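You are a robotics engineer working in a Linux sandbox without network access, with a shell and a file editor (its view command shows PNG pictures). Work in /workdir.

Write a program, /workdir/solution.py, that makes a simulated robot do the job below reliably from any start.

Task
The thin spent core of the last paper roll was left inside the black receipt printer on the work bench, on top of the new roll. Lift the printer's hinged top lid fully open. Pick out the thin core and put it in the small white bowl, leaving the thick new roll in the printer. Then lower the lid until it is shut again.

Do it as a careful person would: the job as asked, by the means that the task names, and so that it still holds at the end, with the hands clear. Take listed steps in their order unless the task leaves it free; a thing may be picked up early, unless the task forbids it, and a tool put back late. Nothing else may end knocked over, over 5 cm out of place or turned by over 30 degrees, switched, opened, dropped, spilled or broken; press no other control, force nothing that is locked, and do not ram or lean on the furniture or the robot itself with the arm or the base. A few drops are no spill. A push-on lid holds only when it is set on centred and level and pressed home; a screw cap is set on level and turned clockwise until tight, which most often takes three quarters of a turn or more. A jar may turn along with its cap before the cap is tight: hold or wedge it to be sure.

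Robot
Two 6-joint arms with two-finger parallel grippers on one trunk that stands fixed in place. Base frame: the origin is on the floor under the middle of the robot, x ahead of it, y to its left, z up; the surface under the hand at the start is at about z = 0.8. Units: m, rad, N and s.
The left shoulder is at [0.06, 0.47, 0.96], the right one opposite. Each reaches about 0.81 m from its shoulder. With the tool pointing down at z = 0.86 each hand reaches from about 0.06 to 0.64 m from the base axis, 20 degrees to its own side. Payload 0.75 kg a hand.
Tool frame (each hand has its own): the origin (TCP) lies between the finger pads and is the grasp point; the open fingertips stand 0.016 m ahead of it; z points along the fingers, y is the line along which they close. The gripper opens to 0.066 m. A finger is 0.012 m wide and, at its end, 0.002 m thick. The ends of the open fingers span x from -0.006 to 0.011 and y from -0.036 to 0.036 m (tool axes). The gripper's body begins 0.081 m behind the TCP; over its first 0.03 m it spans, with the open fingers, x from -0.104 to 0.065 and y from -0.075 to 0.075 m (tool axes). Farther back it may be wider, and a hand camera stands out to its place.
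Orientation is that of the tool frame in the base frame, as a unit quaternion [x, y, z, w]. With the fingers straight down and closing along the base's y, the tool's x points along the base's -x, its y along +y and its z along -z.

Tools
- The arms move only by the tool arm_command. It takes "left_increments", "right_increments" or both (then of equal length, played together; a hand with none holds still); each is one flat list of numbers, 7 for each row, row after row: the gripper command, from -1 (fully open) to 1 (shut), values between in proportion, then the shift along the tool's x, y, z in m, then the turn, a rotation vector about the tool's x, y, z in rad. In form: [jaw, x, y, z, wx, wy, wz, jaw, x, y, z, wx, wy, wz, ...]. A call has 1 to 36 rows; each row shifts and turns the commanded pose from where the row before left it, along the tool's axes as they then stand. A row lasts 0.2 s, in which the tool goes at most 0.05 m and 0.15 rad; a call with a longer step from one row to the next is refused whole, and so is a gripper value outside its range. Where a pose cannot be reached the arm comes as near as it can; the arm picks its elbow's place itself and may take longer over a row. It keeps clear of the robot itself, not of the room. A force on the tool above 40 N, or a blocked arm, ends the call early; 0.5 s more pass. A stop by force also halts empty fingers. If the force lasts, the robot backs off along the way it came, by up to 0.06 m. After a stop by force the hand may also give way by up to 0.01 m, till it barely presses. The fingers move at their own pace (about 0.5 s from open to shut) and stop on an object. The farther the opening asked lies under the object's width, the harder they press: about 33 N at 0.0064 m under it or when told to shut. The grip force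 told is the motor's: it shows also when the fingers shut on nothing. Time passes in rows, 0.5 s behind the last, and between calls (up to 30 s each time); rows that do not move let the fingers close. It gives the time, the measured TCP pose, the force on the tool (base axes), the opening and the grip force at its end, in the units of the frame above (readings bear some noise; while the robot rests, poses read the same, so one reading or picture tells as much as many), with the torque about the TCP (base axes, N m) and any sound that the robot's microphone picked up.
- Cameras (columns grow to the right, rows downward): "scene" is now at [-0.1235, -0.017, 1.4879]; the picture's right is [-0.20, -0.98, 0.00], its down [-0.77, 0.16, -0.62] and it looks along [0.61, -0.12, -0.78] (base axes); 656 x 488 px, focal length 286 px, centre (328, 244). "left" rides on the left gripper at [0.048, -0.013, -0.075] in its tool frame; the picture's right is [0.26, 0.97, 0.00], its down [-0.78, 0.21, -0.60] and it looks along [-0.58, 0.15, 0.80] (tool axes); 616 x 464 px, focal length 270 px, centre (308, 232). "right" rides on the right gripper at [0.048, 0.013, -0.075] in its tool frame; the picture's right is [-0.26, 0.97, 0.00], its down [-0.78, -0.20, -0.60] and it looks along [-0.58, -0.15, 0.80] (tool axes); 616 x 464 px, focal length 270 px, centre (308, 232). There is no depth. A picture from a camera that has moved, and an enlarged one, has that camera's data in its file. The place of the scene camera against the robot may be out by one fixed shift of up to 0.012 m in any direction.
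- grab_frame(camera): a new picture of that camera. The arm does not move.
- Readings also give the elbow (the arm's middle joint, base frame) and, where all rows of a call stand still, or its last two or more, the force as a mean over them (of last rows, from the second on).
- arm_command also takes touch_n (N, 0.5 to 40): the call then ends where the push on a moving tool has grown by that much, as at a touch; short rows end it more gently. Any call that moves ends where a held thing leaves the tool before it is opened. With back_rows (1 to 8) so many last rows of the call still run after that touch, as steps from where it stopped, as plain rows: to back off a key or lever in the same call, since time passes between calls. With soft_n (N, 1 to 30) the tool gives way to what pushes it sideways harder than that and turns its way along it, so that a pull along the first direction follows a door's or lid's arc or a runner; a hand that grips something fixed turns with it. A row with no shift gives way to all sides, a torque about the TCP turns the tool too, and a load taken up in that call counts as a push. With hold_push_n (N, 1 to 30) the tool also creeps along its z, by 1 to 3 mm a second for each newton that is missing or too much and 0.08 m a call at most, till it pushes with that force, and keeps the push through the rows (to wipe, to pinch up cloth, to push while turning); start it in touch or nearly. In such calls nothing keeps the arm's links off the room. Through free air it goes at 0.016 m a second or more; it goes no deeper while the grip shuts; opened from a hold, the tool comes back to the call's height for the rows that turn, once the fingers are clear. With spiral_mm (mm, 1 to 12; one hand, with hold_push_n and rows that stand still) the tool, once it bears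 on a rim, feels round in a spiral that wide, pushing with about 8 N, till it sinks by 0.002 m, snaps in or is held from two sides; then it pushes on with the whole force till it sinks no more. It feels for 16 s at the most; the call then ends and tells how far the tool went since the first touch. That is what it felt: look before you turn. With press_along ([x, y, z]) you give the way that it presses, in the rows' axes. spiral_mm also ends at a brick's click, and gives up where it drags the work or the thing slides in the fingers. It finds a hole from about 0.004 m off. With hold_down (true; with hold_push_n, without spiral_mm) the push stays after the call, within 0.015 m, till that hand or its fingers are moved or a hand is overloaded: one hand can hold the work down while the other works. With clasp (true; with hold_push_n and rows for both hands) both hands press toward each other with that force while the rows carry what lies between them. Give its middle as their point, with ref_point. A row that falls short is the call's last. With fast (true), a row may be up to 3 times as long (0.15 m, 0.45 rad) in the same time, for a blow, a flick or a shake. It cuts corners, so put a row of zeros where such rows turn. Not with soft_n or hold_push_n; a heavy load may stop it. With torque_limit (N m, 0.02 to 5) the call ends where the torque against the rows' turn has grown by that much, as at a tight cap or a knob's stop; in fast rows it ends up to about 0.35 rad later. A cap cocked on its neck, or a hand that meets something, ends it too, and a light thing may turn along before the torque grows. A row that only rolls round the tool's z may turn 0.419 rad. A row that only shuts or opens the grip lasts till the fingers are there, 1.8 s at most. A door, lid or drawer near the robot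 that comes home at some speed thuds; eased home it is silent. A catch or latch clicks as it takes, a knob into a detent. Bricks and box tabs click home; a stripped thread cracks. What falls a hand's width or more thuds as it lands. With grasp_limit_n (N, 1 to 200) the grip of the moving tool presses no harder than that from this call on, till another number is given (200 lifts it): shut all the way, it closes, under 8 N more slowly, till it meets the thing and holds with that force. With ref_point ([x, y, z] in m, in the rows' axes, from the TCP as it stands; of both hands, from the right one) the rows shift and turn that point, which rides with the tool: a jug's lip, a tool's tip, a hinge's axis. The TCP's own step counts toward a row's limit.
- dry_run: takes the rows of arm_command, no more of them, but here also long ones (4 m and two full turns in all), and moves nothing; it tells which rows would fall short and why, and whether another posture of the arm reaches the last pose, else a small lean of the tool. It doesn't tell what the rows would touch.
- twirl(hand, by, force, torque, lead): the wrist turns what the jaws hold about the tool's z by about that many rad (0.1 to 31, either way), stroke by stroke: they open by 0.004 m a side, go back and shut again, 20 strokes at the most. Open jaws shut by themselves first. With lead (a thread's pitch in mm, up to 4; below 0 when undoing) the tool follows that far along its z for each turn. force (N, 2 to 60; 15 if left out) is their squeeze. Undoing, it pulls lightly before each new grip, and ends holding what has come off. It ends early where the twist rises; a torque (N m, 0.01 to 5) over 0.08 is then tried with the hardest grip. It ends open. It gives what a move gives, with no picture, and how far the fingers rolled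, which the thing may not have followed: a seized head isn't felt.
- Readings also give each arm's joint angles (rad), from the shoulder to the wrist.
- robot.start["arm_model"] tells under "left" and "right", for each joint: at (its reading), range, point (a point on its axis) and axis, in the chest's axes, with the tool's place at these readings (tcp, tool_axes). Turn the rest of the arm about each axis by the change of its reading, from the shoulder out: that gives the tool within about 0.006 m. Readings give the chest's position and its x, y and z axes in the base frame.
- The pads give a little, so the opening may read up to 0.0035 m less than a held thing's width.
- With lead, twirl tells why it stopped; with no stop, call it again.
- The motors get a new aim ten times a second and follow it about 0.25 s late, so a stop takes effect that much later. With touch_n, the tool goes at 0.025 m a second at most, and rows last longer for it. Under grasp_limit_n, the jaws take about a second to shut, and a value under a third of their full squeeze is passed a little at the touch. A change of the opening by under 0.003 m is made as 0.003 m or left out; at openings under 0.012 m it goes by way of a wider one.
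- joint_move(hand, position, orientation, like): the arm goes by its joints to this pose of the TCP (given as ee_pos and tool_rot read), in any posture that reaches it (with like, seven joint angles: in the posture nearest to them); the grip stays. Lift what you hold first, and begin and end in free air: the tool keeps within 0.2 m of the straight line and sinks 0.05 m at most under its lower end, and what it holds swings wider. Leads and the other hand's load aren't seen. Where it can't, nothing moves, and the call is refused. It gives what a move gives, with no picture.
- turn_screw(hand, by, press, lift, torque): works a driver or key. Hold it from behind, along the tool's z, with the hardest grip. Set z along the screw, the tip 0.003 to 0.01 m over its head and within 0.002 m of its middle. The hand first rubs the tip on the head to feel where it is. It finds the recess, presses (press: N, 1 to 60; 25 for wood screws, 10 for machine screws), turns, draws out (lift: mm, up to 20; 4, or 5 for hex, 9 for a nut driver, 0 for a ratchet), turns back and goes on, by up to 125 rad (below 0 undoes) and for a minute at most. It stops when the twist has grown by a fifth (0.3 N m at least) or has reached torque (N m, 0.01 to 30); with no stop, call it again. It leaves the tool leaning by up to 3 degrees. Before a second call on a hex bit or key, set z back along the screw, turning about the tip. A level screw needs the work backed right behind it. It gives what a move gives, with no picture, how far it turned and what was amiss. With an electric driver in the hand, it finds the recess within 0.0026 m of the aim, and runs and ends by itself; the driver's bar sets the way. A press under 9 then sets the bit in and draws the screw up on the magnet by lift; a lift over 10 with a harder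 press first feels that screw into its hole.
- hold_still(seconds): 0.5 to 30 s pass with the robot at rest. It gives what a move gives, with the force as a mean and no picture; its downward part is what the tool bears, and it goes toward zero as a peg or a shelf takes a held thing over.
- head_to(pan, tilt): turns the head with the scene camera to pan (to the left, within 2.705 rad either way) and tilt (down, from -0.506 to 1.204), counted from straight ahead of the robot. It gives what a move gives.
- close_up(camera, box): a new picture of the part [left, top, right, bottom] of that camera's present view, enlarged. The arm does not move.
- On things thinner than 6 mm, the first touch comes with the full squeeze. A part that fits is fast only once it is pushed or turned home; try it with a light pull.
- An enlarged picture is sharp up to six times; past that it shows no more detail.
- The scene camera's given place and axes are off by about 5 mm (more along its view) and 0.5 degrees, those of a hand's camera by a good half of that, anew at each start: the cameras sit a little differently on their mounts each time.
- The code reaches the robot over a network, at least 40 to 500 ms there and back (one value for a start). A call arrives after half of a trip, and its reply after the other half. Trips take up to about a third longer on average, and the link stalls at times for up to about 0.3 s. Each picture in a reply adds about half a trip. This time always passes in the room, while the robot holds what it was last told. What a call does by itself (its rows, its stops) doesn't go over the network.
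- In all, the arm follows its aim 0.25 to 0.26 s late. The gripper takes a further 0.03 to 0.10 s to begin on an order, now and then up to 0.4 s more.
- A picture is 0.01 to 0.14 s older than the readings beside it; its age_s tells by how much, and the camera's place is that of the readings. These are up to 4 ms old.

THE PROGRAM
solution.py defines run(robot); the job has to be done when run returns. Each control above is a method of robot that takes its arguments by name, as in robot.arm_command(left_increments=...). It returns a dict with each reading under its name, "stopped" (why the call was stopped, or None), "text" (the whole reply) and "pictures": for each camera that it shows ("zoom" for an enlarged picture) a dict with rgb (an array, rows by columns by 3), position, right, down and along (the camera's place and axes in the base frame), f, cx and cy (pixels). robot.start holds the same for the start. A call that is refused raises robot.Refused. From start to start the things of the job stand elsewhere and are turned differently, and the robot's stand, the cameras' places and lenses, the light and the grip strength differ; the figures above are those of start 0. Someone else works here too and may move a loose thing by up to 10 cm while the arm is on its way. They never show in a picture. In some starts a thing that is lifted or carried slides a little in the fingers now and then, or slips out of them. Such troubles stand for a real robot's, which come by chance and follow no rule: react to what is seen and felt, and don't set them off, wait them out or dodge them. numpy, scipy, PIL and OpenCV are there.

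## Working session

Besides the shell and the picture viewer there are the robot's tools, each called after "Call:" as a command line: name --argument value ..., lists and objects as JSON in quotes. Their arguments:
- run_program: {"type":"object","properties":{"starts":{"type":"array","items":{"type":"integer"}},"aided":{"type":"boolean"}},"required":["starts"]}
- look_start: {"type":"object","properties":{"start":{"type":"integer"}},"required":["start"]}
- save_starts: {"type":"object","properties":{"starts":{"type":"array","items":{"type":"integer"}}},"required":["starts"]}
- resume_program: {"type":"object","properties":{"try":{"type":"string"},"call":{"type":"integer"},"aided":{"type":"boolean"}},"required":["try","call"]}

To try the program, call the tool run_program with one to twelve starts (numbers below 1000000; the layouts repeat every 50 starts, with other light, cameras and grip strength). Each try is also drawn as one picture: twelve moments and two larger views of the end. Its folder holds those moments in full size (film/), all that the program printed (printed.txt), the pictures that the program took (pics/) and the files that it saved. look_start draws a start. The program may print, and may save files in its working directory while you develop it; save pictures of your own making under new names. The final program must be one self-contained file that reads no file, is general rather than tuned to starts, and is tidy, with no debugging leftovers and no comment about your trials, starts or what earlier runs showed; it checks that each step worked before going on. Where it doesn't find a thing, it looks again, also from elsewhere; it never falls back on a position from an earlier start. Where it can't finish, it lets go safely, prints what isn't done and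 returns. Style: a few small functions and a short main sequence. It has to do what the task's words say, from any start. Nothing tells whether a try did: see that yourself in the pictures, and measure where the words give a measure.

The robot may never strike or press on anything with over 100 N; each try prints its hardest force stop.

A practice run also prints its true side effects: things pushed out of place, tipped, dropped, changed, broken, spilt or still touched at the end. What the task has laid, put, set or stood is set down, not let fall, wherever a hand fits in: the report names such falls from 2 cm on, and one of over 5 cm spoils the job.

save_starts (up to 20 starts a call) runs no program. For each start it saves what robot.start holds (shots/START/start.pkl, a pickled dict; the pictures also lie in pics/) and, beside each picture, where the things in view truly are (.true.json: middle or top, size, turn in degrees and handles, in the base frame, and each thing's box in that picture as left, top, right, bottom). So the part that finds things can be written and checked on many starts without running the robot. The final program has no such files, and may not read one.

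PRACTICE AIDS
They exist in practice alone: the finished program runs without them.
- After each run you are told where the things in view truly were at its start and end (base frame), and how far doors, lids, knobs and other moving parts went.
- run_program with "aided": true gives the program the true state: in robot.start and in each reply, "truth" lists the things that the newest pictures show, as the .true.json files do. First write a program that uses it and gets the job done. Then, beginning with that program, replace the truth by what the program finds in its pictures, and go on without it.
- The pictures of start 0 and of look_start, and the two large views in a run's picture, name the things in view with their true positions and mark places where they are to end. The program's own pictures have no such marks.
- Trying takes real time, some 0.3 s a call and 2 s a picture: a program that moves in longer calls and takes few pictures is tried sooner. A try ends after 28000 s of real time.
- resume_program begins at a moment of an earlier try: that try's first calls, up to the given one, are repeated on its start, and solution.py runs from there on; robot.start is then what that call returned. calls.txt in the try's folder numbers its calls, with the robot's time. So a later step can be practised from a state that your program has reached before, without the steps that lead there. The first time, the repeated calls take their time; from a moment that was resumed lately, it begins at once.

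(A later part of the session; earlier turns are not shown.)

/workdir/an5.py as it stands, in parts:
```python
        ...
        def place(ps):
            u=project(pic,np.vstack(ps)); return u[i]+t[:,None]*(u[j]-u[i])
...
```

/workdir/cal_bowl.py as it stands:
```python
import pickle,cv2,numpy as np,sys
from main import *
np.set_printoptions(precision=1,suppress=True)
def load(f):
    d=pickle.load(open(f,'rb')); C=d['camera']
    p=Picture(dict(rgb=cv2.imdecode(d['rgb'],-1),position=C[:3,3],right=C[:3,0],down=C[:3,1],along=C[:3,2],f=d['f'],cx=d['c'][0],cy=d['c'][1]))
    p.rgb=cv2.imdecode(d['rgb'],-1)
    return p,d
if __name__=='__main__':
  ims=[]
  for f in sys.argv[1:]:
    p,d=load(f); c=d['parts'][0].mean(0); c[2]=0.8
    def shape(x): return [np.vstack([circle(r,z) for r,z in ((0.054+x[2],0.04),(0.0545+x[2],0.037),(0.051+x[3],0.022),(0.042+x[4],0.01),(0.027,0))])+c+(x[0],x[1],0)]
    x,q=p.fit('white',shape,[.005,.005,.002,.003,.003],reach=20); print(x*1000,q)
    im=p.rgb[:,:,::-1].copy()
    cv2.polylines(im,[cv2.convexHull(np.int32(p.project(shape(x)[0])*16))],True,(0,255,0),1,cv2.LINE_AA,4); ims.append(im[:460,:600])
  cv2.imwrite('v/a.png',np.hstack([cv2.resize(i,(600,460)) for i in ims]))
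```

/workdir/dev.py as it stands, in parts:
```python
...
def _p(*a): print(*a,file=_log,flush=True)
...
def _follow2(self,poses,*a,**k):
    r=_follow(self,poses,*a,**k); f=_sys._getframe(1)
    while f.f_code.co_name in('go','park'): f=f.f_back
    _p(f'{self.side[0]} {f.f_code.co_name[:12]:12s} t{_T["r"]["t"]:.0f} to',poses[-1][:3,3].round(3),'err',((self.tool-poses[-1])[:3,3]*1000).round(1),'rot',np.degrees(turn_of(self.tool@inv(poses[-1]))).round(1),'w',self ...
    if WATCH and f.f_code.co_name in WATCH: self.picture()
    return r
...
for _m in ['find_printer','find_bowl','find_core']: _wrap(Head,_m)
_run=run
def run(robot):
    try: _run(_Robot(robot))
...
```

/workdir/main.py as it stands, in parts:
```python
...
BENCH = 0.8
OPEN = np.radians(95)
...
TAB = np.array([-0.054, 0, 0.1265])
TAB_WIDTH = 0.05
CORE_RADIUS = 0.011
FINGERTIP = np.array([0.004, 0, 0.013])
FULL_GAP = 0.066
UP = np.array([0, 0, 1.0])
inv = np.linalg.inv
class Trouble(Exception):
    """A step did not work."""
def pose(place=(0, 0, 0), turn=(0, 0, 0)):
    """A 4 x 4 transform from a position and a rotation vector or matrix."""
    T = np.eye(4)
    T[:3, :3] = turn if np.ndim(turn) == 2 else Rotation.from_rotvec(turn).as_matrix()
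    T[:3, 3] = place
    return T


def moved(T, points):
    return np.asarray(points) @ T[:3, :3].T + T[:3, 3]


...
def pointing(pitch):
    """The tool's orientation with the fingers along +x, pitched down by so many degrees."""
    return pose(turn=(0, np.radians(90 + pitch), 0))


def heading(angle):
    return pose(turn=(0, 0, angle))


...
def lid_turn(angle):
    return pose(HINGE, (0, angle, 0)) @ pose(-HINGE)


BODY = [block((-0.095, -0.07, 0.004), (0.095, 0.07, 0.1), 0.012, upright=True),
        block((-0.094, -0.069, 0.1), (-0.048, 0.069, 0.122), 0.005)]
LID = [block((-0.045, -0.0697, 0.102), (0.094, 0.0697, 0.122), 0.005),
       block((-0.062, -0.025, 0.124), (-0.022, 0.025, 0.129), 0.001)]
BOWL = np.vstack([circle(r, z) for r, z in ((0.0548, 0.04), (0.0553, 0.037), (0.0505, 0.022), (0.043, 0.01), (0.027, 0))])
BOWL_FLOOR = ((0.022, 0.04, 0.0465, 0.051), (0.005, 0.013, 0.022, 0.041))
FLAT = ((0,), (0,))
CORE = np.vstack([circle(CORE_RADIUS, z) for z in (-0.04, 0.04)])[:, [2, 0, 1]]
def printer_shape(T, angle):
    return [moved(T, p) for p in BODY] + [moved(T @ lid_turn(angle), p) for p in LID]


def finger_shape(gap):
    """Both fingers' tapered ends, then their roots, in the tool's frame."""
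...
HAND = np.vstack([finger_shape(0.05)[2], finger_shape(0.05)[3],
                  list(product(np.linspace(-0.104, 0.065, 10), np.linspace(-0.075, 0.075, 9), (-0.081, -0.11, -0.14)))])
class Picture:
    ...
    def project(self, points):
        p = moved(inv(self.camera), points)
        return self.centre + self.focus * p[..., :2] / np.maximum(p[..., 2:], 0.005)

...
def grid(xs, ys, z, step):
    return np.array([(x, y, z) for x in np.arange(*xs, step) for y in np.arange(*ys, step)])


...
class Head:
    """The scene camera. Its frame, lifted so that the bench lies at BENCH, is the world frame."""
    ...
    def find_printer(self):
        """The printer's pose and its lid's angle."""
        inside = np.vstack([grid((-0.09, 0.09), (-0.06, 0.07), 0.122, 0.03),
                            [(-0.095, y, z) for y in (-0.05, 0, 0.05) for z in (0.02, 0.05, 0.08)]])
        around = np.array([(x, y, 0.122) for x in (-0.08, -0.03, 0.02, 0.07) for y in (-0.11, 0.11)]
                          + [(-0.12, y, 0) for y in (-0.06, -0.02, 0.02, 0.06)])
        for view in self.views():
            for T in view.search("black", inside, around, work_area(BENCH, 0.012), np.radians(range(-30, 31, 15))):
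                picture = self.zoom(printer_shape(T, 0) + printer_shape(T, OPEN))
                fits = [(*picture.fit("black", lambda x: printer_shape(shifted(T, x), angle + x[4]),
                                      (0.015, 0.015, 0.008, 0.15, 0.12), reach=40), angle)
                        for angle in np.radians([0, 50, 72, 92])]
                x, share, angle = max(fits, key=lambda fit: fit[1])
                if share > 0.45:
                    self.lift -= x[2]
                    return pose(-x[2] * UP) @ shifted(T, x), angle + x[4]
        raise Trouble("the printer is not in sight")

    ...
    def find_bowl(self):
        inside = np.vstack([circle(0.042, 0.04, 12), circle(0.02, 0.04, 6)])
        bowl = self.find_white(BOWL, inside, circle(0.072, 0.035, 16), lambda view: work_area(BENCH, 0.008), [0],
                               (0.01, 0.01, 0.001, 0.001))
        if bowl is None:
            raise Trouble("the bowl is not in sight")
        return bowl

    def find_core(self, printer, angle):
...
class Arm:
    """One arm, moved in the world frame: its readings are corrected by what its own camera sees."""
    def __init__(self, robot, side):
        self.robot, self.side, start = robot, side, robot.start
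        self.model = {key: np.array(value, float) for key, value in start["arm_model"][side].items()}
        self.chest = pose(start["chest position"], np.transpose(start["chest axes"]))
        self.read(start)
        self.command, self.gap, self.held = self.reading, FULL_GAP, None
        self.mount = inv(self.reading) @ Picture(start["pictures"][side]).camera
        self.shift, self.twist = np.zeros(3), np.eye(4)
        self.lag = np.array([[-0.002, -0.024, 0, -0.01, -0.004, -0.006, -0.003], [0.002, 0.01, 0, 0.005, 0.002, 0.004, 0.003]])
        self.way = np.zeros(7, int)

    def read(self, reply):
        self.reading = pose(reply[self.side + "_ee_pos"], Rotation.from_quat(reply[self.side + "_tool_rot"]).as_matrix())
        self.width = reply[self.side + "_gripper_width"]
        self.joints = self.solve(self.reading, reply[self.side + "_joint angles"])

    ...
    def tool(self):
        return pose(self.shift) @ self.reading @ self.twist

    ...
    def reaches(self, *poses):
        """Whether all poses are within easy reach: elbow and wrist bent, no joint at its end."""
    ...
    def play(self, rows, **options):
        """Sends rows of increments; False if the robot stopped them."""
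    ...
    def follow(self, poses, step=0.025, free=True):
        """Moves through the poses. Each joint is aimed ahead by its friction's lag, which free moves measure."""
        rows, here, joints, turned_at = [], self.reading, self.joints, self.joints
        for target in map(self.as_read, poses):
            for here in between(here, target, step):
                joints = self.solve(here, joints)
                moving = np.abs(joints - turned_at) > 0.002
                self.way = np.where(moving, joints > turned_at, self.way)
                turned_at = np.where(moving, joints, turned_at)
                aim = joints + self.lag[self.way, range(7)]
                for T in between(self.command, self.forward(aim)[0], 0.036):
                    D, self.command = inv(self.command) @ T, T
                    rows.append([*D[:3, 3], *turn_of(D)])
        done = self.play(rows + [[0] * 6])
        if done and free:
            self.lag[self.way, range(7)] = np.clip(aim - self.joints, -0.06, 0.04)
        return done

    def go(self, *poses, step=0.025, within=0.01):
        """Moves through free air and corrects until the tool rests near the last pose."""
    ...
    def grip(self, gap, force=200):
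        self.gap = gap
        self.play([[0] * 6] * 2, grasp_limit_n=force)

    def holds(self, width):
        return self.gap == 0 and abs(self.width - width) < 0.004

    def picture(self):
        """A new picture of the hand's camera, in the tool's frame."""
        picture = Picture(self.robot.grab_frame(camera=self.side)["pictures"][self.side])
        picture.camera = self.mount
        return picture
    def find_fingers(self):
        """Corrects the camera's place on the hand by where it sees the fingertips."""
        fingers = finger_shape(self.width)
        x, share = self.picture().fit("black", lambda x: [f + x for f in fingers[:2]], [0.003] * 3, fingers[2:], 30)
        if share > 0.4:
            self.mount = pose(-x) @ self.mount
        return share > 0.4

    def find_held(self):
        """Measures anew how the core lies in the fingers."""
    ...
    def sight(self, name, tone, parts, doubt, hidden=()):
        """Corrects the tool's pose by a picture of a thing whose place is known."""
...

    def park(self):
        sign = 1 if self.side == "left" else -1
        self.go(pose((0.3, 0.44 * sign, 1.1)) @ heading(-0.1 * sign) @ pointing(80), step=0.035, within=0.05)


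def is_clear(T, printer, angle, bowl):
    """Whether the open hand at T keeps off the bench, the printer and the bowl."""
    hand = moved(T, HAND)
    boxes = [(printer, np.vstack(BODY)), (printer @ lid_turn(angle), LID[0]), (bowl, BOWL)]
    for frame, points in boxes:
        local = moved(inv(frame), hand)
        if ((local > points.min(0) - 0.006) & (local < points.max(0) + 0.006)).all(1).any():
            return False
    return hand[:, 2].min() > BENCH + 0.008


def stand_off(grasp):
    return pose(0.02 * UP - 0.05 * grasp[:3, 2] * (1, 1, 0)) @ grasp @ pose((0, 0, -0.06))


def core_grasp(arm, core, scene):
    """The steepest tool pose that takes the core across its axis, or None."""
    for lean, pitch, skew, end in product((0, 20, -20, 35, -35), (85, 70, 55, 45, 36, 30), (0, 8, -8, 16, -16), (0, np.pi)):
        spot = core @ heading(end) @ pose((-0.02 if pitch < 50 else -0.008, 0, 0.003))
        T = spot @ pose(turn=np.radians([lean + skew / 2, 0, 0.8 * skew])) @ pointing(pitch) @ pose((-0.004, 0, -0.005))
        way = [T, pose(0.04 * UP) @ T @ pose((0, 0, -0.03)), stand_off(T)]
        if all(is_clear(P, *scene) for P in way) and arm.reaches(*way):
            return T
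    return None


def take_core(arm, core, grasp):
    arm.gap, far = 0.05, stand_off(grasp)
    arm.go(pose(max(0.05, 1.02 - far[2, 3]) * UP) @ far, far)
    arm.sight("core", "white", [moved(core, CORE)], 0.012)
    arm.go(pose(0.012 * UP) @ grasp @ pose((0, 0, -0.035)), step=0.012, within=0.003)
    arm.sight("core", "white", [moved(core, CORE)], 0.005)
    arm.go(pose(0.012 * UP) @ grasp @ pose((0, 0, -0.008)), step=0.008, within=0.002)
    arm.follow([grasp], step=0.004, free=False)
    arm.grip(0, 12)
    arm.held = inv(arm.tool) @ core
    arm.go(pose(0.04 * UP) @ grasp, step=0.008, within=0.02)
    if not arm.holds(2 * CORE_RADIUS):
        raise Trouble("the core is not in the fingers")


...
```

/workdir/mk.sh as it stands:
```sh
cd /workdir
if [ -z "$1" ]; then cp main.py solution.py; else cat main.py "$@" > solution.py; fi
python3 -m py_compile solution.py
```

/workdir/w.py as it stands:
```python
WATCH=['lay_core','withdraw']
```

View /workdir/v/a.png

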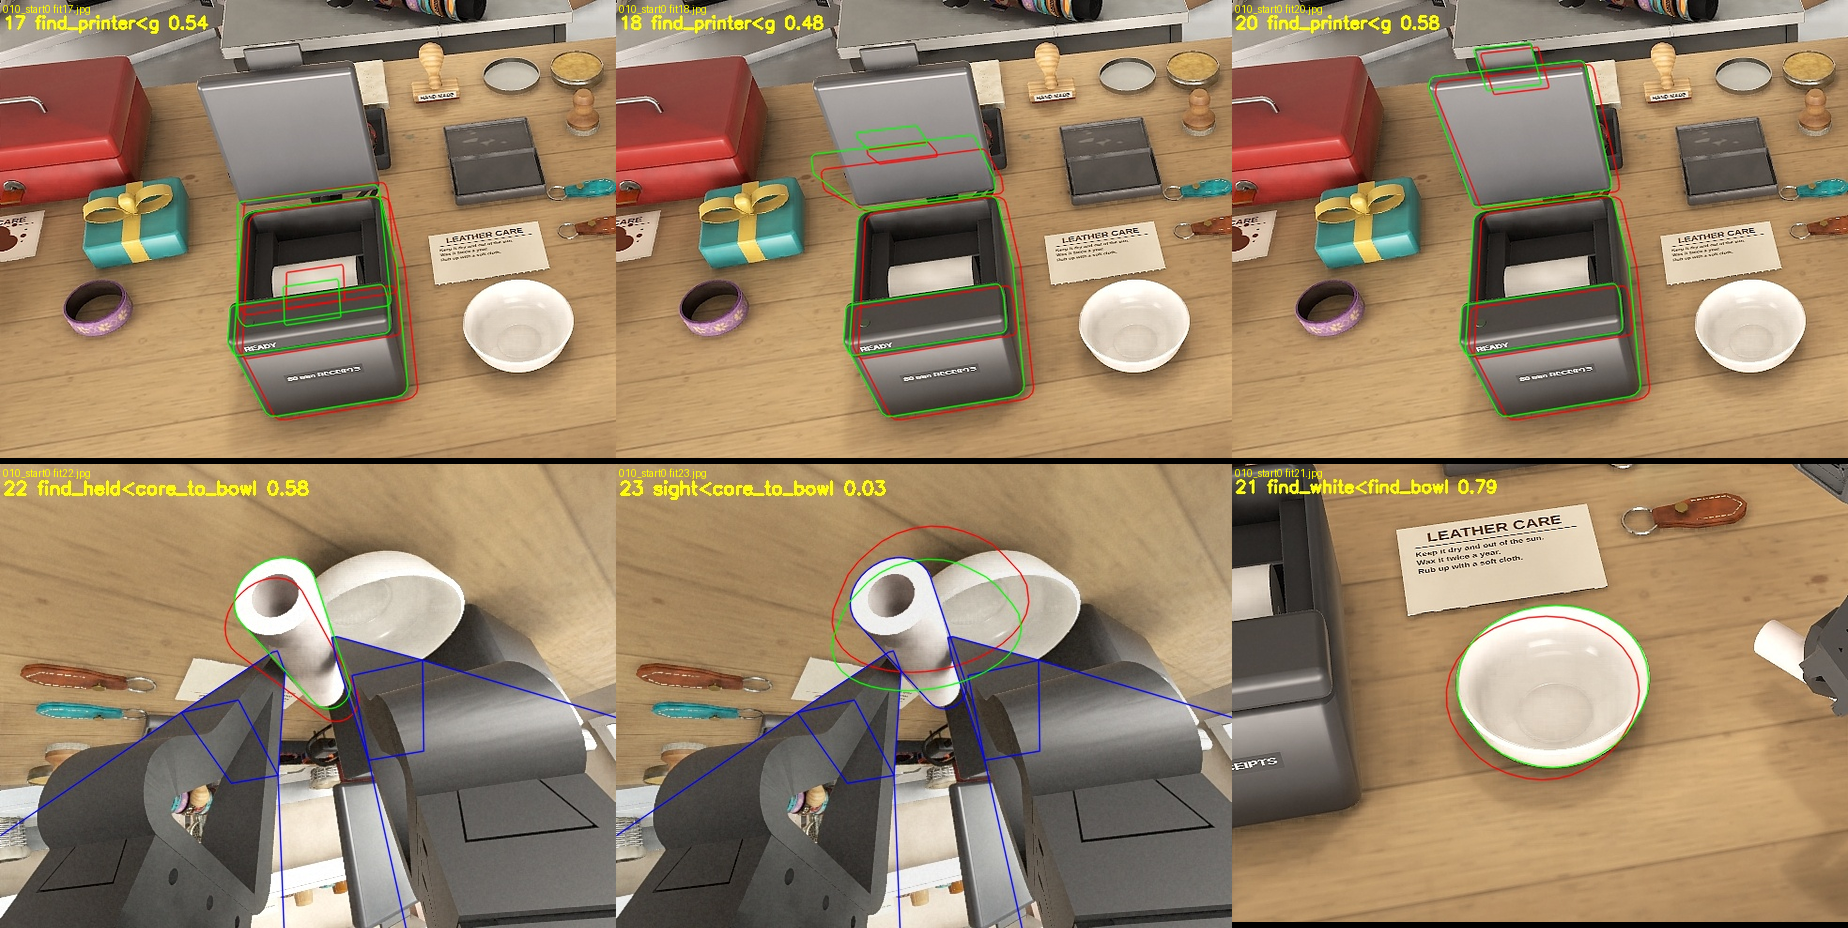

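```bash
cd /workdir && cat > t_held.py <<'E'
import pickle,json,cv2,numpy as np
from main import *
from cal_bowl import load
np.set_printoptions(precision=1,suppress=True)
ims=[]
for run,fit,pics,pitch in (('009_start0',9,['025','029','031'],55),('009_start2',10,['036','040','043'],30)):
  p0,d=load(f'runs/{run}/fit{fit:02d}.pkl')
  import glob
  fs=sorted(glob.glob(f'runs/{run}/pics/*_right.png')); print([f[-13:-10] for f in fs])
  i=[k for k,f in enumerate(fs) if pics[0] in f[-13:]][0]
  for k,f in enumerate(fs[i:i+3]):
    rgb=cv2.imread(f)[:,:,::-1]; C=d['camera']
    p=Picture(dict(rgb=rgb,position=C[:3,3],right=C[:3,0],down=C[:3,1],along=C[:3,2],f=d['f'],cx=d['c'][0],cy=d['c'][1]))
    G=pose((-0.02 if pitch<50 else -.008,0,.003))@pointing(pitch)@pose((-.004,0,-.005))
    def placed(x): return inv(G)@pose(x[:3])@pose(turn=(0,x[3],x[4]))
    w=.05 if k==0 else .0216
    x,q=p.fit('white',lambda x:[moved(placed(x),CORE)],(.006,.003,.006,.1,.15),finger_shape(w),50); print(f[-13:],x*1000,q)
    im=rgb[:,:,::-1].copy()
    for ps,c in (([moved(placed(0*x),CORE)],(0,0,255)),(finger_shape(w),(255,0,0)),([moved(placed(x),CORE)],(0,255,0))):
      for P in ps: cv2.polylines(im,[cv2.convexHull(np.int32(p.project(P)*16))],True,c,1,cv2.LINE_AA,4)
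    ims.append(cv2.resize(im[20:280,170:470],None,fx=2,fy=2))
cv2.imwrite('v/a.png',np.vstack([np.hstack(ims[:3]),np.hstack(ims[3:])]))
E
python3 t_held.py
```

```text
['000', '005', '016', '017', '019', '020', '022', '025', '029', '031']
025_right.png [  0.5   6.6  -6.  -21.1 111.5] 0.8872280868376052
029_right.png [  0.3  -0.2   1.  -38.9 -20.9] 0.869252116047999
031_right.png [  0.3  -0.2   0.9 -39.3 -19.3] 0.8437792293034296
['000', '004', '017', '019', '021', '024', '025', '027', '030', '031', '033', '036', '040', '042']
036_right.png [ -0.3   4.1  -4.8  66.2 214.3] 0.5111776620423208
040_right.png [ -0.1   0.5  -0.3  -3.5 -51.9] 0.11689221501280511
042_right.png [  0.    1.    0.5   4.5 -95.2] 0.17984521394746744
```

View /workdir/v/a.png

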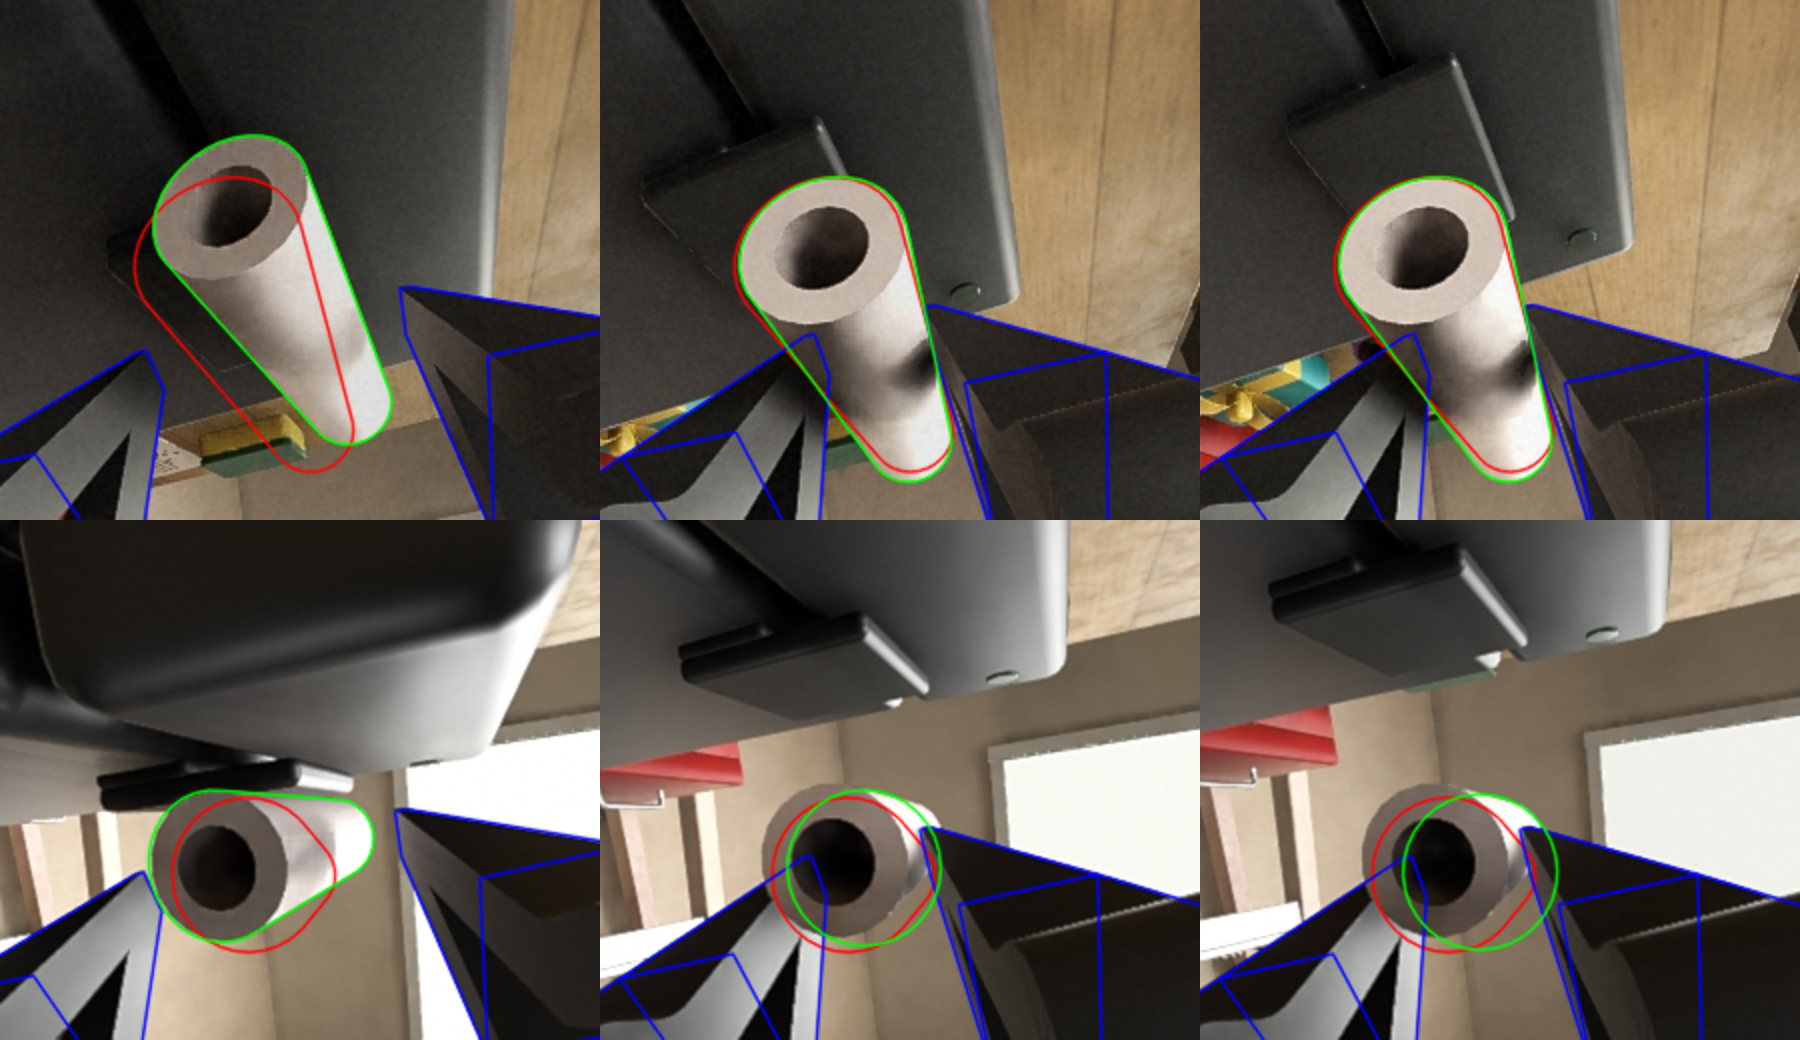

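```bash
cd /workdir
python3 - <<'E'
s=open('main.py').read()
a=s.index("def is_clear")
s=s[:a]+'''def is_clear(T, printer, angle, bowl):
    """Whether the open hand at T keeps off the bench, the printer and the bowl."""
    hand = moved(T, HAND)
    for frame, points in ((printer, np.vstack(BODY)), (printer @ lid_turn(angle), LID[0]), (bowl, BOWL)):
        local = moved(inv(frame), hand)
        if ((local > points.min(0) - 0.006) & (local < points.max(0) + 0.006)).all(1).any():
            return False
    return hand[:, 2].min() > BENCH + 0.008


def stand_off(grasp):
    return pose(0.02 * UP - 0.05 * grasp[:3, 2] * (1, 1, 0)) @ grasp @ pose((0, 0, -0.06))


def core_grasp(arm, core, scene):
    """A tool pose that takes the core across its axis, or None."""
    for lean, pitch, skew, end in product((0, 20, -20, 35, -35), (55, 70, 85, 45), (0, 8, -8), (0, np.pi)):
        spot = core @ heading(end) @ pose((-0.008, 0, 0.002))
        T = spot @ pose(turn=np.radians([lean + skew / 2, 0, 0.8 * skew])) @ pointing(pitch) @ pose((-0.004, 0, -0.005))
        way = [T, pose(0.04 * UP) @ T, stand_off(T)]
        if all(is_clear(P, *scene) for P in way) and arm.reaches(*way):
            return T
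    return None


def take_core(arm, core, grasp):
    arm.gap = 0.05
    arm.travel(stand_off(grasp), height=1.03)
    arm.sight("core", "white", [moved(core, CORE)], 0.012)
    for back, doubt in ((0.035, 0.005), (0.005, 0.003)):
        arm.go(pose(0.012 * UP) @ grasp @ pose((0, 0, -back)), step=0.01, within=0.003)
        arm.sight("core", "white", [moved(core, CORE)], doubt)
    arm.gap = 0.042
    arm.follow([grasp], step=0.004, free=False)
    arm.grip(0, 12)
    arm.held = inv(arm.tool) @ core
    arm.check(CORE_WIDTH, "core")
    arm.go(pose(0.045 * UP) @ grasp, step=0.008, within=0.015)
    arm.check(CORE_WIDTH, "core")
    arm.find_held()


def laying_poses(arm, place, floor):
    """Reachable tool poses that hold the core just over a place; floor gives heights by distance from it."""
    level = np.degrees(np.arccos(abs(arm.held[2, 0])))
    for tilt, swing in product((0, 10, -10, 20, -20), (0, 25, -25, 50)):
        T = heading(np.radians(swing - 90) * arm.sign) @ pointing(np.clip(level, 52, 85) + tilt)
        T = pose(-(T @ arm.held)[:3, 3]) @ T
        points = moved(T, np.vstack([moved(arm.held, CORE), *finger_shape(0.03)[:2]]))
        T = pose(place + UP * (np.max(np.interp(np.hypot(*points.T[:2]), *floor) - points[:, 2]) + 0.002)) @ T
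        if arm.reaches(T, pose(0.08 * UP) @ T):
            yield T


def laying_pose(arm, place, floor, scene):
    for T in laying_poses(arm, place, floor):
        if is_clear(pose(0.015 * UP) @ T, *scene):
            return T
    raise Trouble(f"the {arm.side} hand cannot get the core to {place.round(2)}")


def lay_core(arm, T):
    arm.go(pose(0.03 * UP) @ T, step=0.012, within=0.003)
    arm.check(CORE_WIDTH, "core")
    arm.follow([T], step=0.005, free=False)
    arm.grip(0.032)
    arm.go(pose(0.06 * UP) @ T, step=0.01, within=0.03)


def hand_over_pose(left, right, scene):
    """Where the left hand can lay the core on the bare bench for the right hand."""
    printer, _, bowl = scene
    spots = grid((printer[0, 3] - 0.18, printer[0, 3]), (-0.2, 0.2), BENCH, 0.025)
    for spot in sorted(spots, key=lambda p: np.hypot(p[0] - printer[0, 3] + 0.12, p[1] / 2)):
        taking = pose(spot + 0.02 * UP) @ heading(np.pi / 2) @ pointing(55)
        laying = pose(spot + 0.02 * UP) @ heading(-np.pi / 2) @ pointing(55)
        wide = [pose((x, y, 0)) @ T for T in (taking, laying) for x in (-0.015, 0.015) for y in (-0.015, 0.015)]
        if (np.linalg.norm(spot - bowl[:3, 3]) > 0.12 and all(is_clear(T, *scene) for T in wide + [stand_off(taking)])
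                and right.reaches(wide[3]) and left.reaches(wide[6])):
            return laying_pose(left, spot, FLAT, scene)
    raise Trouble("there is no room on the bench to pass the core on")


def tab_pose(printer, angle):
    return printer @ pose(moved(lid_turn(angle), TAB)) @ pointing(35) @ pose(-FINGERTIP)


def pinch_tab(arm, printer, angle):
    raised, back = np.sin(angle), -printer[:3, 0]
    target = pose(-0.003 * raised * back) @ tab_pose(printer, angle)
    for distance, height, doubt in ((0.11 + 0.05 * raised, 0.06 - 0.08 * raised, 0.012), (0.035 + 0.03 * raised, 0.03 - 0.02 * raised, 0.004)):
        arm.go(pose(distance * back + height * UP) @ target, within=0.005)
        arm.sight("printer", "black", printer_shape(printer, angle), doubt)
    arm.go(pose(0.02 * back + 0.028 * UP) @ target, pose(0.012 * UP) @ target, step=0.008, within=0.002)
    arm.follow([pose(-0.003 * (1 - raised) * UP) @ target], step=0.004, free=False)
    arm.grip(0, 20)


def swing_lid(arm, printer, start, end):
    for part in np.array_split(np.linspace(start, end, 40), 4):
        arm.check(TAB_WIDTH, "lid's tab")
        arm.follow([tab_pose(printer, a) for a in part], step=0.012, free=False)


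class Job:
    """The steps of the job. Each looks first, and returns True if its work is done; else it acts."""

    def __init__(self, robot):
        self.head, self.left, self.right = Head(robot), Arm(robot, "left"), Arm(robot, "right")
        self.refused = robot.Refused
        self.printer = self.angle = self.bowl = None

    @property
    def scene(self):
        return self.printer, self.angle, self.bowl

    def attempt(self, step):
        for _ in range(7):
            try:
                self.make_way()
                if step():
                    return True
            except (Trouble, self.refused) as trouble:
                print("Trying again:", trouble)
        return False

    def waiting_place(self):
        return np.array([self.printer[0, 3] - 0.08, max(self.bowl[1, 3] - 0.22, -0.5), BENCH])

    def make_way(self):
        """Takes both hands out of the head's view; the right one keeps the core, low over the bench."""
        left, right = self.left, self.right
        if left.holds(CORE_WIDTH):
            T = hand_over_pose(left, right, self.scene)
            left.travel(pose(0.05 * UP) @ T)
            lay_core(left, T)
        left.park()
        if right.holds(CORE_WIDTH) and not right.resting:
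            right.travel(pose(0.035 * UP) @ laying_pose(right, self.waiting_place(), FLAT, self.scene))
            right.resting = True
        if not right.holds(CORE_WIDTH):
            right.park()

    def fetch(self, core):
        for arm in (self.right, self.left):
            grasp = core_grasp(arm, core, self.scene)
            if grasp is not None:
                return take_core(arm, core, grasp)
        raise Trouble("neither hand can get at the core")

    def clear_lid(self):
        if self.right.holds(CORE_WIDTH):
            return True
        self.printer, self.angle = self.head.find_printer()
        core = self.head.find_core(self.printer, self.angle)
        if core is None or core[2, 3] < BENCH + 0.06:
            return True
        self.bowl = self.head.find_bowl()
        self.fetch(core)

    def move_lid(self, goal):
        self.printer, self.angle = self.head.find_printer()
        if abs(self.angle - goal) < np.radians(3):
            return True
        pinch_tab(self.left, self.printer, self.angle)
        swing_lid(self.left, self.printer, self.angle, goal + 0.03 * np.sign(goal - self.angle))

    def open_lid(self):
        return self.move_lid(OPEN)

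    def core_to_bowl(self):
        arm, self.bowl = self.right, self.head.find_bowl()
        if not arm.holds(CORE_WIDTH):
            core = self.head.find_core(self.printer, self.angle)
            if core is None:
                return True
            return self.fetch(core)
        T = laying_pose(arm, self.bowl[:3, 3], BOWL_FLOOR, self.scene)
        arm.travel(pose(self.bowl[:3, 3] + 0.04 * UP, T[:3, :3]) @ pose((-0.025, 0, -0.1)))
        arm.check(CORE_WIDTH, "core")
        arm.find_held()
        arm.sight("bowl", "white", [moved(self.bowl, BOWL)], 0.01, [moved(arm.held, CORE)])
        lay_core(arm, laying_pose(arm, self.bowl[:3, 3], BOWL_FLOOR, self.scene))

    def shut_lid(self):
        return self.move_lid(0)


def run(robot):
    job = Job(robot)
    steps = {"take the core off the lid": job.clear_lid, "open the lid": job.open_lid,
             "put the core in the bowl": job.core_to_bowl, "shut the lid": job.shut_lid}
    for k, step in enumerate(steps.values()):
        if not job.attempt(step):
            print("Not done:", ", ".join(list(steps)[k:]))
            return
    print("Done: the core is in the bowl and the lid is shut.")
'''
s=s.replace("CORE_RADIUS = 0.011\n","CORE_RADIUS = 0.011\nCORE_WIDTH = 2 * CORE_RADIUS\n")
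a=s.index("    def park("); b=s.index("def is_clear")
s=s[:a]+'''    def travel(self, T, height=0.9):
        """Goes to T by rising, moving level at this height at least, and sinking."""
        height = max(height, self.tool[2, 3], T[2, 3])
        self.go(*[pose((height - P[2, 3]) * UP) @ P for P in (self.tool, T)], T)

    def park(self):
        """Lets go, rises clear and goes to the side."""
        if self.resting and self.gap == FULL_GAP:
            return
        if self.gap < FULL_GAP:
            self.grip(FULL_GAP)
        risen = pose(max(0.05 * (self.tool[2, 3] < 1.12), 1.03 - self.tool[2, 3]) * UP) @ self.tool
        back = pose((max(-0.08, min(0, 0.3 - risen[0, 3])), 0, 0)) @ risen
        self.follow([risen, back], step=0.02, free=False)
        self.go(pose((0.3, 0.44 * self.sign, 1.1)) @ heading(-0.1 * self.sign) @ pointing(80), step=0.035, within=0.05)
        self.resting = True
        self.find_fingers()


'''+s[b:]
s=s.replace('''    def holds(self, width):
        return self.gap == 0 and abs(self.width - width) < 0.004
''','''    def holds(self, width):
        return self.gap == 0 and self.play([[0] * 6]) and abs(self.width - width) < 0.004

    def check(self, width, name):
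        if not self.holds(width):
            raise Trouble(f"the {name} is not in the {self.side} hand")
''')
s=s.replace("self.command, self.gap, self.held = self.reading, FULL_GAP, None","self.sign = 1 if side == \"left\" else -1\n        self.command, self.gap, self.held, self.resting = self.reading, FULL_GAP, None, False")
s=s.replace("        rows, here, joints, turned_at = [], self.reading, self.joints, self.joints\n","        rows, here, joints, turned_at, self.resting = [], self.reading, self.joints, self.joints, False\n")
s=s.replace('''(0.015, 0.015, 0.008, 0.15, 0.12), reach=40), angle)''','''(0.015, 0.015, 0.008, 0.15, 0.15 if angle else 0.004), reach=40), angle)''')
s=s.replace("for angle in np.radians([0, 50, 72, 92])]","for angle in np.radians([0, 60, 88])]")
s=s.replace("max(fits, key=lambda fit: fit[1])","max(fits, key=lambda fit: fit[1] + 0.1 * (fit[2] > 0))")
open('main.py','w').write(s)
d=open('dev.py').read()
d=d.replace("while f.f_code.co_name in('go','park')","while f.f_code.co_name in('go','travel')")
d=d.replace("_run=run\n","""_grip=Arm.grip
def _grip2(self,*a):
    t=self.tool; _grip(self,*a); _p('   moved in grip',((self.tool-t)[:3,3]*1000).round(1))
Arm.grip=_grip2
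_ti=Trouble.__init__
def _ti2(self,*a): _p('TROUBLE',*a); _ti(self,*a)
Trouble.__init__=_ti2
_run=run
""")
open('dev.py','w').write(d)
open('w.py','w').write("WATCH=['lay_core']\n")
E
bash mk.sh dev.py w.py
cat > t_grasp.py <<'E'
import pickle,time,json,numpy as np
from main import *
class R: pass
r=R(); r.start=pickle.load(open('shots/2/start.pkl','rb'))
right,left=Arm(r,'right'),Arm(r,'left')
def d(T): return None if T is None else (T[:3,3].round(2).tolist(),round(np.degrees(np.arcsin(-T[2,2]))),round(np.degrees(np.arctan2(T[1,2],T[0,2]))),round(np.degrees(np.arcsin(T[2,1]))))
for s in range(20):
  J=json.load(open(f'shots/{s}/pics/000_scene.true.json')); J=J['things'] if isinstance(J,dict) and 'things' in J else J
  J={t['name']:t for t in J}
  for f in ('left','right'):
    K=json.load(open(f'shots/{s}/pics/000_{f}.true.json')); K=K['things'] if isinstance(K,dict) and 'things' in K else K
    J.update({t['name']:t for t in K})
  P=pose((*J['receipt printer']['centre'][:2],.8)); bowl=pose((*J['small bowl']['centre'][:2],.8)); core=P@pose((-.05,0,.14))@heading(np.pi/2); sc=(P,0,bowl)
  t=time.time(); T=core_grasp(right,core,sc); o=[s,P[:2,3],bowl[:2,3],'R',d(T)]
  try:
    if T is None:
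      T=core_grasp(left,core,sc); left.held=inv(T)@core; H=hand_over_pose(left,right,sc); core=H@left.held; core[2,3]=.811; core=pose(core[:3,3])@heading(np.pi/2)
      o+=['L',d(T),d(H)]; T=core_grasp(right,core,(P,OPEN,bowl)); o+=[d(T)]
    right.held=inv(T)@core
    o+=['wait',d(laying_pose(right,np.array([P[0,3]-.08,max(bowl[1,3]-.22,-.5),.8]),FLAT,sc)),'bowl',d(laying_pose(right,bowl[:3,3],BOWL_FLOOR,(P,OPEN,bowl)))]
  except Trouble as e: o+=[e]
  print(*o,round(time.time()-t,1))
E
python3 t_grasp.py
```

```text
0 [0.45 0.1 ] [ 0.399 -0.086] R ([0.4, 0.09, 0.95], 55, 90, 0) wait ([0.37, -0.31, 0.82], 55, 90, 0) bowl ([0.4, -0.09, 0.83], 55, 90, 0) 0.0
1 [0.45 0.2 ] [ 0.293 -0.06 ] R None L ([0.4, 0.21, 0.95], 55, -90, 0) ([0.42, -0.02, 0.82], 55, -90, 0) ([0.42, -0.03, 0.82], 55, 90, 0) wait ([0.37, -0.29, 0.82], 55, 90, 0) bowl ([0.29, -0.07, 0.83], 55, 90, 0) 3.8
2 [0.5 0.2] [ 0.408 -0.119] R None there is no room on the bench to pass the core on 4.1
3 [0.5  0.15] [ 0.479 -0.206] R ([0.45, 0.14, 0.95], 39, 62, -24) wait ([0.42, -0.43, 0.83], 52, 90, 0) bowl ([0.48, -0.21, 0.84], 52, 90, 0) 4.4
4 [0.45 0.15] [ 0.399 -0.021] R ([0.4, 0.14, 0.95], 45, 80, -4) wait ([0.37, -0.25, 0.83], 52, 90, 0) bowl ([0.4, -0.03, 0.84], 52, 90, 0) 1.2
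5 [0.45 0.2 ] [ 0.296 -0.091] R None L ([0.4, 0.21, 0.95], 55, -90, 0) ([0.42, -0.02, 0.82], 55, -90, 0) ([0.42, -0.03, 0.82], 55, 90, 0) wait ([0.37, -0.32, 0.82], 55, 90, 0) bowl ([0.3, -0.1, 0.83], 55, 90, 0) 5.5
6 [0.45 0.15] [ 0.256 -0.139] R ([0.4, 0.14, 0.95], 45, 80, -4) wait ([0.37, -0.37, 0.83], 52, 90, 0) bowl ([0.26, -0.15, 0.84], 52, 90, 0) 0.6
7 [0.45 0.15] [ 0.392 -0.156] R ([0.4, 0.14, 0.95], 45, 80, -4) wait ([0.37, -0.38, 0.83], 52, 90, 0) bowl ([0.39, -0.16, 0.84], 52, 90, 0) 1.0
8 [0.45 0.1 ] [ 0.392 -0.131] R ([0.4, 0.09, 0.95], 55, 90, 0) wait ([0.37, -0.36, 0.82], 55, 90, 0) bowl ([0.39, -0.14, 0.83], 55, 90, 0) 0.1
9 [0.45 0.15] [ 0.476 -0.15 ] R ([0.4, 0.14, 0.95], 45, 80, -4) wait ([0.37, -0.38, 0.83], 52, 90, 0) bowl ([0.48, -0.16, 0.84], 52, 90, 0) 1.0
10 [0.45 0.1 ] [ 0.361 -0.207] R ([0.4, 0.09, 0.95], 55, 90, 0) wait ([0.37, -0.43, 0.82], 55, 90, 0) bowl ([0.36, -0.21, 0.83], 55, 90, 0) 0.1
11 [0.45 0.15] [ 0.407 -0.217] R ([0.4, 0.14, 0.95], 45, 80, -4) wait ([0.37, -0.44, 0.83], 52, 90, 0) bowl ([0.41, -0.22, 0.84], 52, 90, 0) 1.0
12 [0.45 0.2 ] [ 0.293 -0.05 ] R None L ([0.4, 0.21, 0.95], 55, -90, 0) ([0.42, -0.02, 0.82], 55, -90, 0) ([0.42, -0.03, 0.82], 55, 90, 0) wait ([0.37, -0.28, 0.82], 55, 90, 0) bowl ([0.29, -0.06, 0.83], 55, 90, 0) 5.7
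13 [0.45 0.1 ] [ 0.415 -0.29 ] R ([0.4, 0.09, 0.95], 55, 90, 0) wait ([0.37, -0.51, 0.82], 55, 90, 0) bowl ([0.42, -0.3, 0.83], 55, 90, 0) 0.1
14 [0.45 0.15] [ 0.343 -0.034] R ([0.4, 0.14, 0.95], 45, 80, -4) wait ([0.37, -0.26, 0.83], 52, 90, 0) bowl ([0.34, -0.04, 0.84], 52, 90, 0) 1.2
15 [0.45 0.15] [ 0.387 -0.234] R ([0.4, 0.14, 0.95], 45, 80, -4) wait ([0.37, -0.46, 0.83], 52, 90, 0) bowl ([0.39, -0.24, 0.84], 52, 90, 0) 1.5
16 [0.45 0.1 ] [ 0.301 -0.192] R ([0.4, 0.09, 0.95], 55, 90, 0) wait ([0.37, -0.42, 0.82], 55, 90, 0) bowl ([0.3, -0.2, 0.83], 55, 90, 0) 0.1
17 [0.5 0.1] [ 0.436 -0.258] R ([0.45, 0.09, 0.95], 45, 80, -4) wait ([0.42, -0.49, 0.83], 52, 90, 0) bowl ([0.44, -0.27, 0.84], 52, 90, 0) 0.9
18 [0.45 0.1 ] [ 0.352 -0.172] R ([0.4, 0.09, 0.95], 55, 90, 0) wait ([0.37, -0.4, 0.82], 55, 90, 0) bowl ([0.35, -0.18, 0.83], 55, 90, 0) 0.1
19 [0.45 0.2 ] [0.375 0.019] R None L ([0.4, 0.21, 0.95], 55, -90, 0) ([0.32, -0.09, 0.82], 55, -90, 0) ([0.32, -0.11, 0.82], 55, 90, 0) wait ([0.37, -0.21, 0.82], 55, 90, 0) bowl ([0.38, 0.01, 0.83], 55, 90, 0) 5.0
```

```bash
cd /workdir && python3 - <<'E'
s=open('main.py').read()
a=s.index("def hand_over_pose"); b=s.index("def tab_pose")
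s=s[:a]+'''def hand_over_pose(left, right, scene):
    """Where the left hand can lay the core on the bare bench for the right hand."""
    printer, _, bowl = scene
    spots = grid((printer[0, 3] - 0.2, printer[0, 3]), (-0.15, 0.15), BENCH, 0.02)
    for spot in sorted(spots, key=lambda p: np.hypot(p[0] - printer[0, 3] + 0.12, p[1] / 2)):
        laying, taking = (pose(spot + 0.025 * UP) @ heading(-arm.sign * np.pi / 2) @ pointing(55) for arm in (left, right))
        if (np.linalg.norm(spot - bowl[:3, 3]) > 0.115 and is_clear(laying, *scene, room=0.015) and is_clear(taking, *scene, room=0.015)
                and left.reaches(laying) and right.reaches(pose((0.015, 0.015, 0)) @ taking)):
            return laying_pose(left, spot, FLAT, scene)
    raise Trouble("there is no room on the bench to pass the core on")


'''+s[b:]
s=s.replace("def is_clear(T, printer, angle, bowl):","def is_clear(T, printer, angle, bowl, room=0.006):")
s=s.replace("if ((local > points.min(0) - 0.006) & (local < points.max(0) + 0.006)).all(1).any():","if ((local > points.min(0) - room) & (local < points.max(0) + room)).all(1).any():")
s=s.replace('''    for lean, pitch, skew, end in product((0, 20, -20, 35, -35), (55, 70, 85, 45), (0, 8, -8), (0, np.pi)):''','''    leans = (0, 20, -20, 35, -35) if core[2, 3] < BENCH + 0.06 else (0,)
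    for lean, pitch, skew, end in product(leans, (55, 70, 85, 45), (0, 8, -8), (0, np.pi)):''')
s=s.replace("FLAT = ((0,), (0,))","FLAT = ((0,), (-0.004,))")
open('main.py','w').write(s)
E
cat > t_ho.py <<'E'
import pickle,time,json,numpy as np
from main import *
class R: pass
r=R(); r.start=pickle.load(open('shots/2/start.pkl','rb'))
right,left=Arm(r,'right'),Arm(r,'left')
for px,py in ((.45,.2),(.5,.2),(.5,.15),(.45,.15)):
  print(px,py)
  for bx in (.26,.32,.38,.44,.5):
    o=[]
    for by in (-.2,-.15,-.1,-.05,0,.04):
      P=pose((px,py,.8)); bowl=pose((bx,by,.8)); core=P@pose((-.05,0,.14))@heading(np.pi/2); sc=(P,0,bowl)
      T=core_grasp(left,core,sc); left.held=inv(T)@core
      try:
        H=hand_over_pose(left,right,sc); c=pose((*(H@left.held)[:2,3],.811))@heading(np.pi/2)
        o.append('%.2f,%5.2f%s'%(*H[:2,3],' ' if core_grasp(right,c,(P,OPEN,bowl)) is not None else '!'))
      except Trouble as e: o.append('  ------   ')
    print('  ',bx,*o)
E
python3 t_ho.py
```

```text
0.45 0.2
   0.26 0.25,-0.00  0.25, 0.04  0.39,-0.08  0.39,-0.02  0.41,-0.02  0.33,-0.14 
   0.32 0.25,-0.00  0.25, 0.04  0.25, 0.10  0.25, 0.14    ------    0.33,-0.14 
   0.38 0.25,-0.00  0.25, 0.04  0.25, 0.10  0.25,-0.02  0.25,-0.00  0.33,-0.14 
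   0.44 0.29,-0.02  0.29,-0.02  0.29,-0.02  0.31,-0.02  0.29,-0.02  0.29,-0.02 
   0.5 0.33,-0.02  0.33,-0.02  0.33,-0.02  0.33,-0.02  0.33,-0.02  0.33,-0.02 
0.5 0.2
   0.26 0.42,-0.02  0.42,-0.02  0.42,-0.02  0.38,-0.02  0.42,-0.02  0.42,-0.02 
   0.32 0.30,-0.00  0.30, 0.04  0.44,-0.08  0.44,-0.02  0.48,-0.02  0.36,-0.14 
   0.38 0.30,-0.00  0.30, 0.04  0.30, 0.10  0.30, 0.14    ------    0.36,-0.14 
   0.44 0.30,-0.00  0.30, 0.04  0.32,-0.08  0.32,-0.02  0.30,-0.00  0.36,-0.14 
   0.5 0.34,-0.02  0.34,-0.02  0.34,-0.02  0.38,-0.02  0.34,-0.02  0.34,-0.02 
0.5 0.15
   0.26 0.42,-0.06  0.42,-0.06  0.38,-0.08  0.38,-0.06  0.42,-0.06  0.42,-0.06 
   0.32 0.30,-0.00  0.30, 0.04  0.44,-0.08  0.44,-0.06    ------    0.36,-0.14 
   0.38 0.30,-0.00  0.30, 0.04  0.30, 0.10  0.30, 0.14    ------    0.36,-0.14 
   0.44 0.30,-0.00  0.30, 0.04  0.32,-0.08  0.32,-0.06  0.30,-0.00  0.36,-0.14 
   0.5 0.34,-0.06  0.34,-0.06  0.38,-0.08  0.38,-0.06  0.34,-0.06  0.34,-0.06 
0.45 0.15
   0.26 0.25,-0.00  0.25, 0.04  0.39,-0.08  0.39,-0.06  0.41,-0.06  0.33,-0.14 
   0.32 0.25,-0.00  0.25, 0.04  0.25, 0.10  0.25, 0.14    ------    0.33,-0.14 
   0.38 0.25,-0.00  0.25, 0.04  0.25, 0.10  0.25,-0.02  0.25,-0.00  0.33,-0.14 
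   0.44 0.29,-0.06  0.29,-0.06  0.31,-0.08  0.31,-0.06  0.29,-0.06  0.29,-0.06 
   0.5 0.33,-0.06  0.33,-0.06  0.33,-0.06  0.33,-0.06  0.33,-0.06  0.33,-0.06 
```

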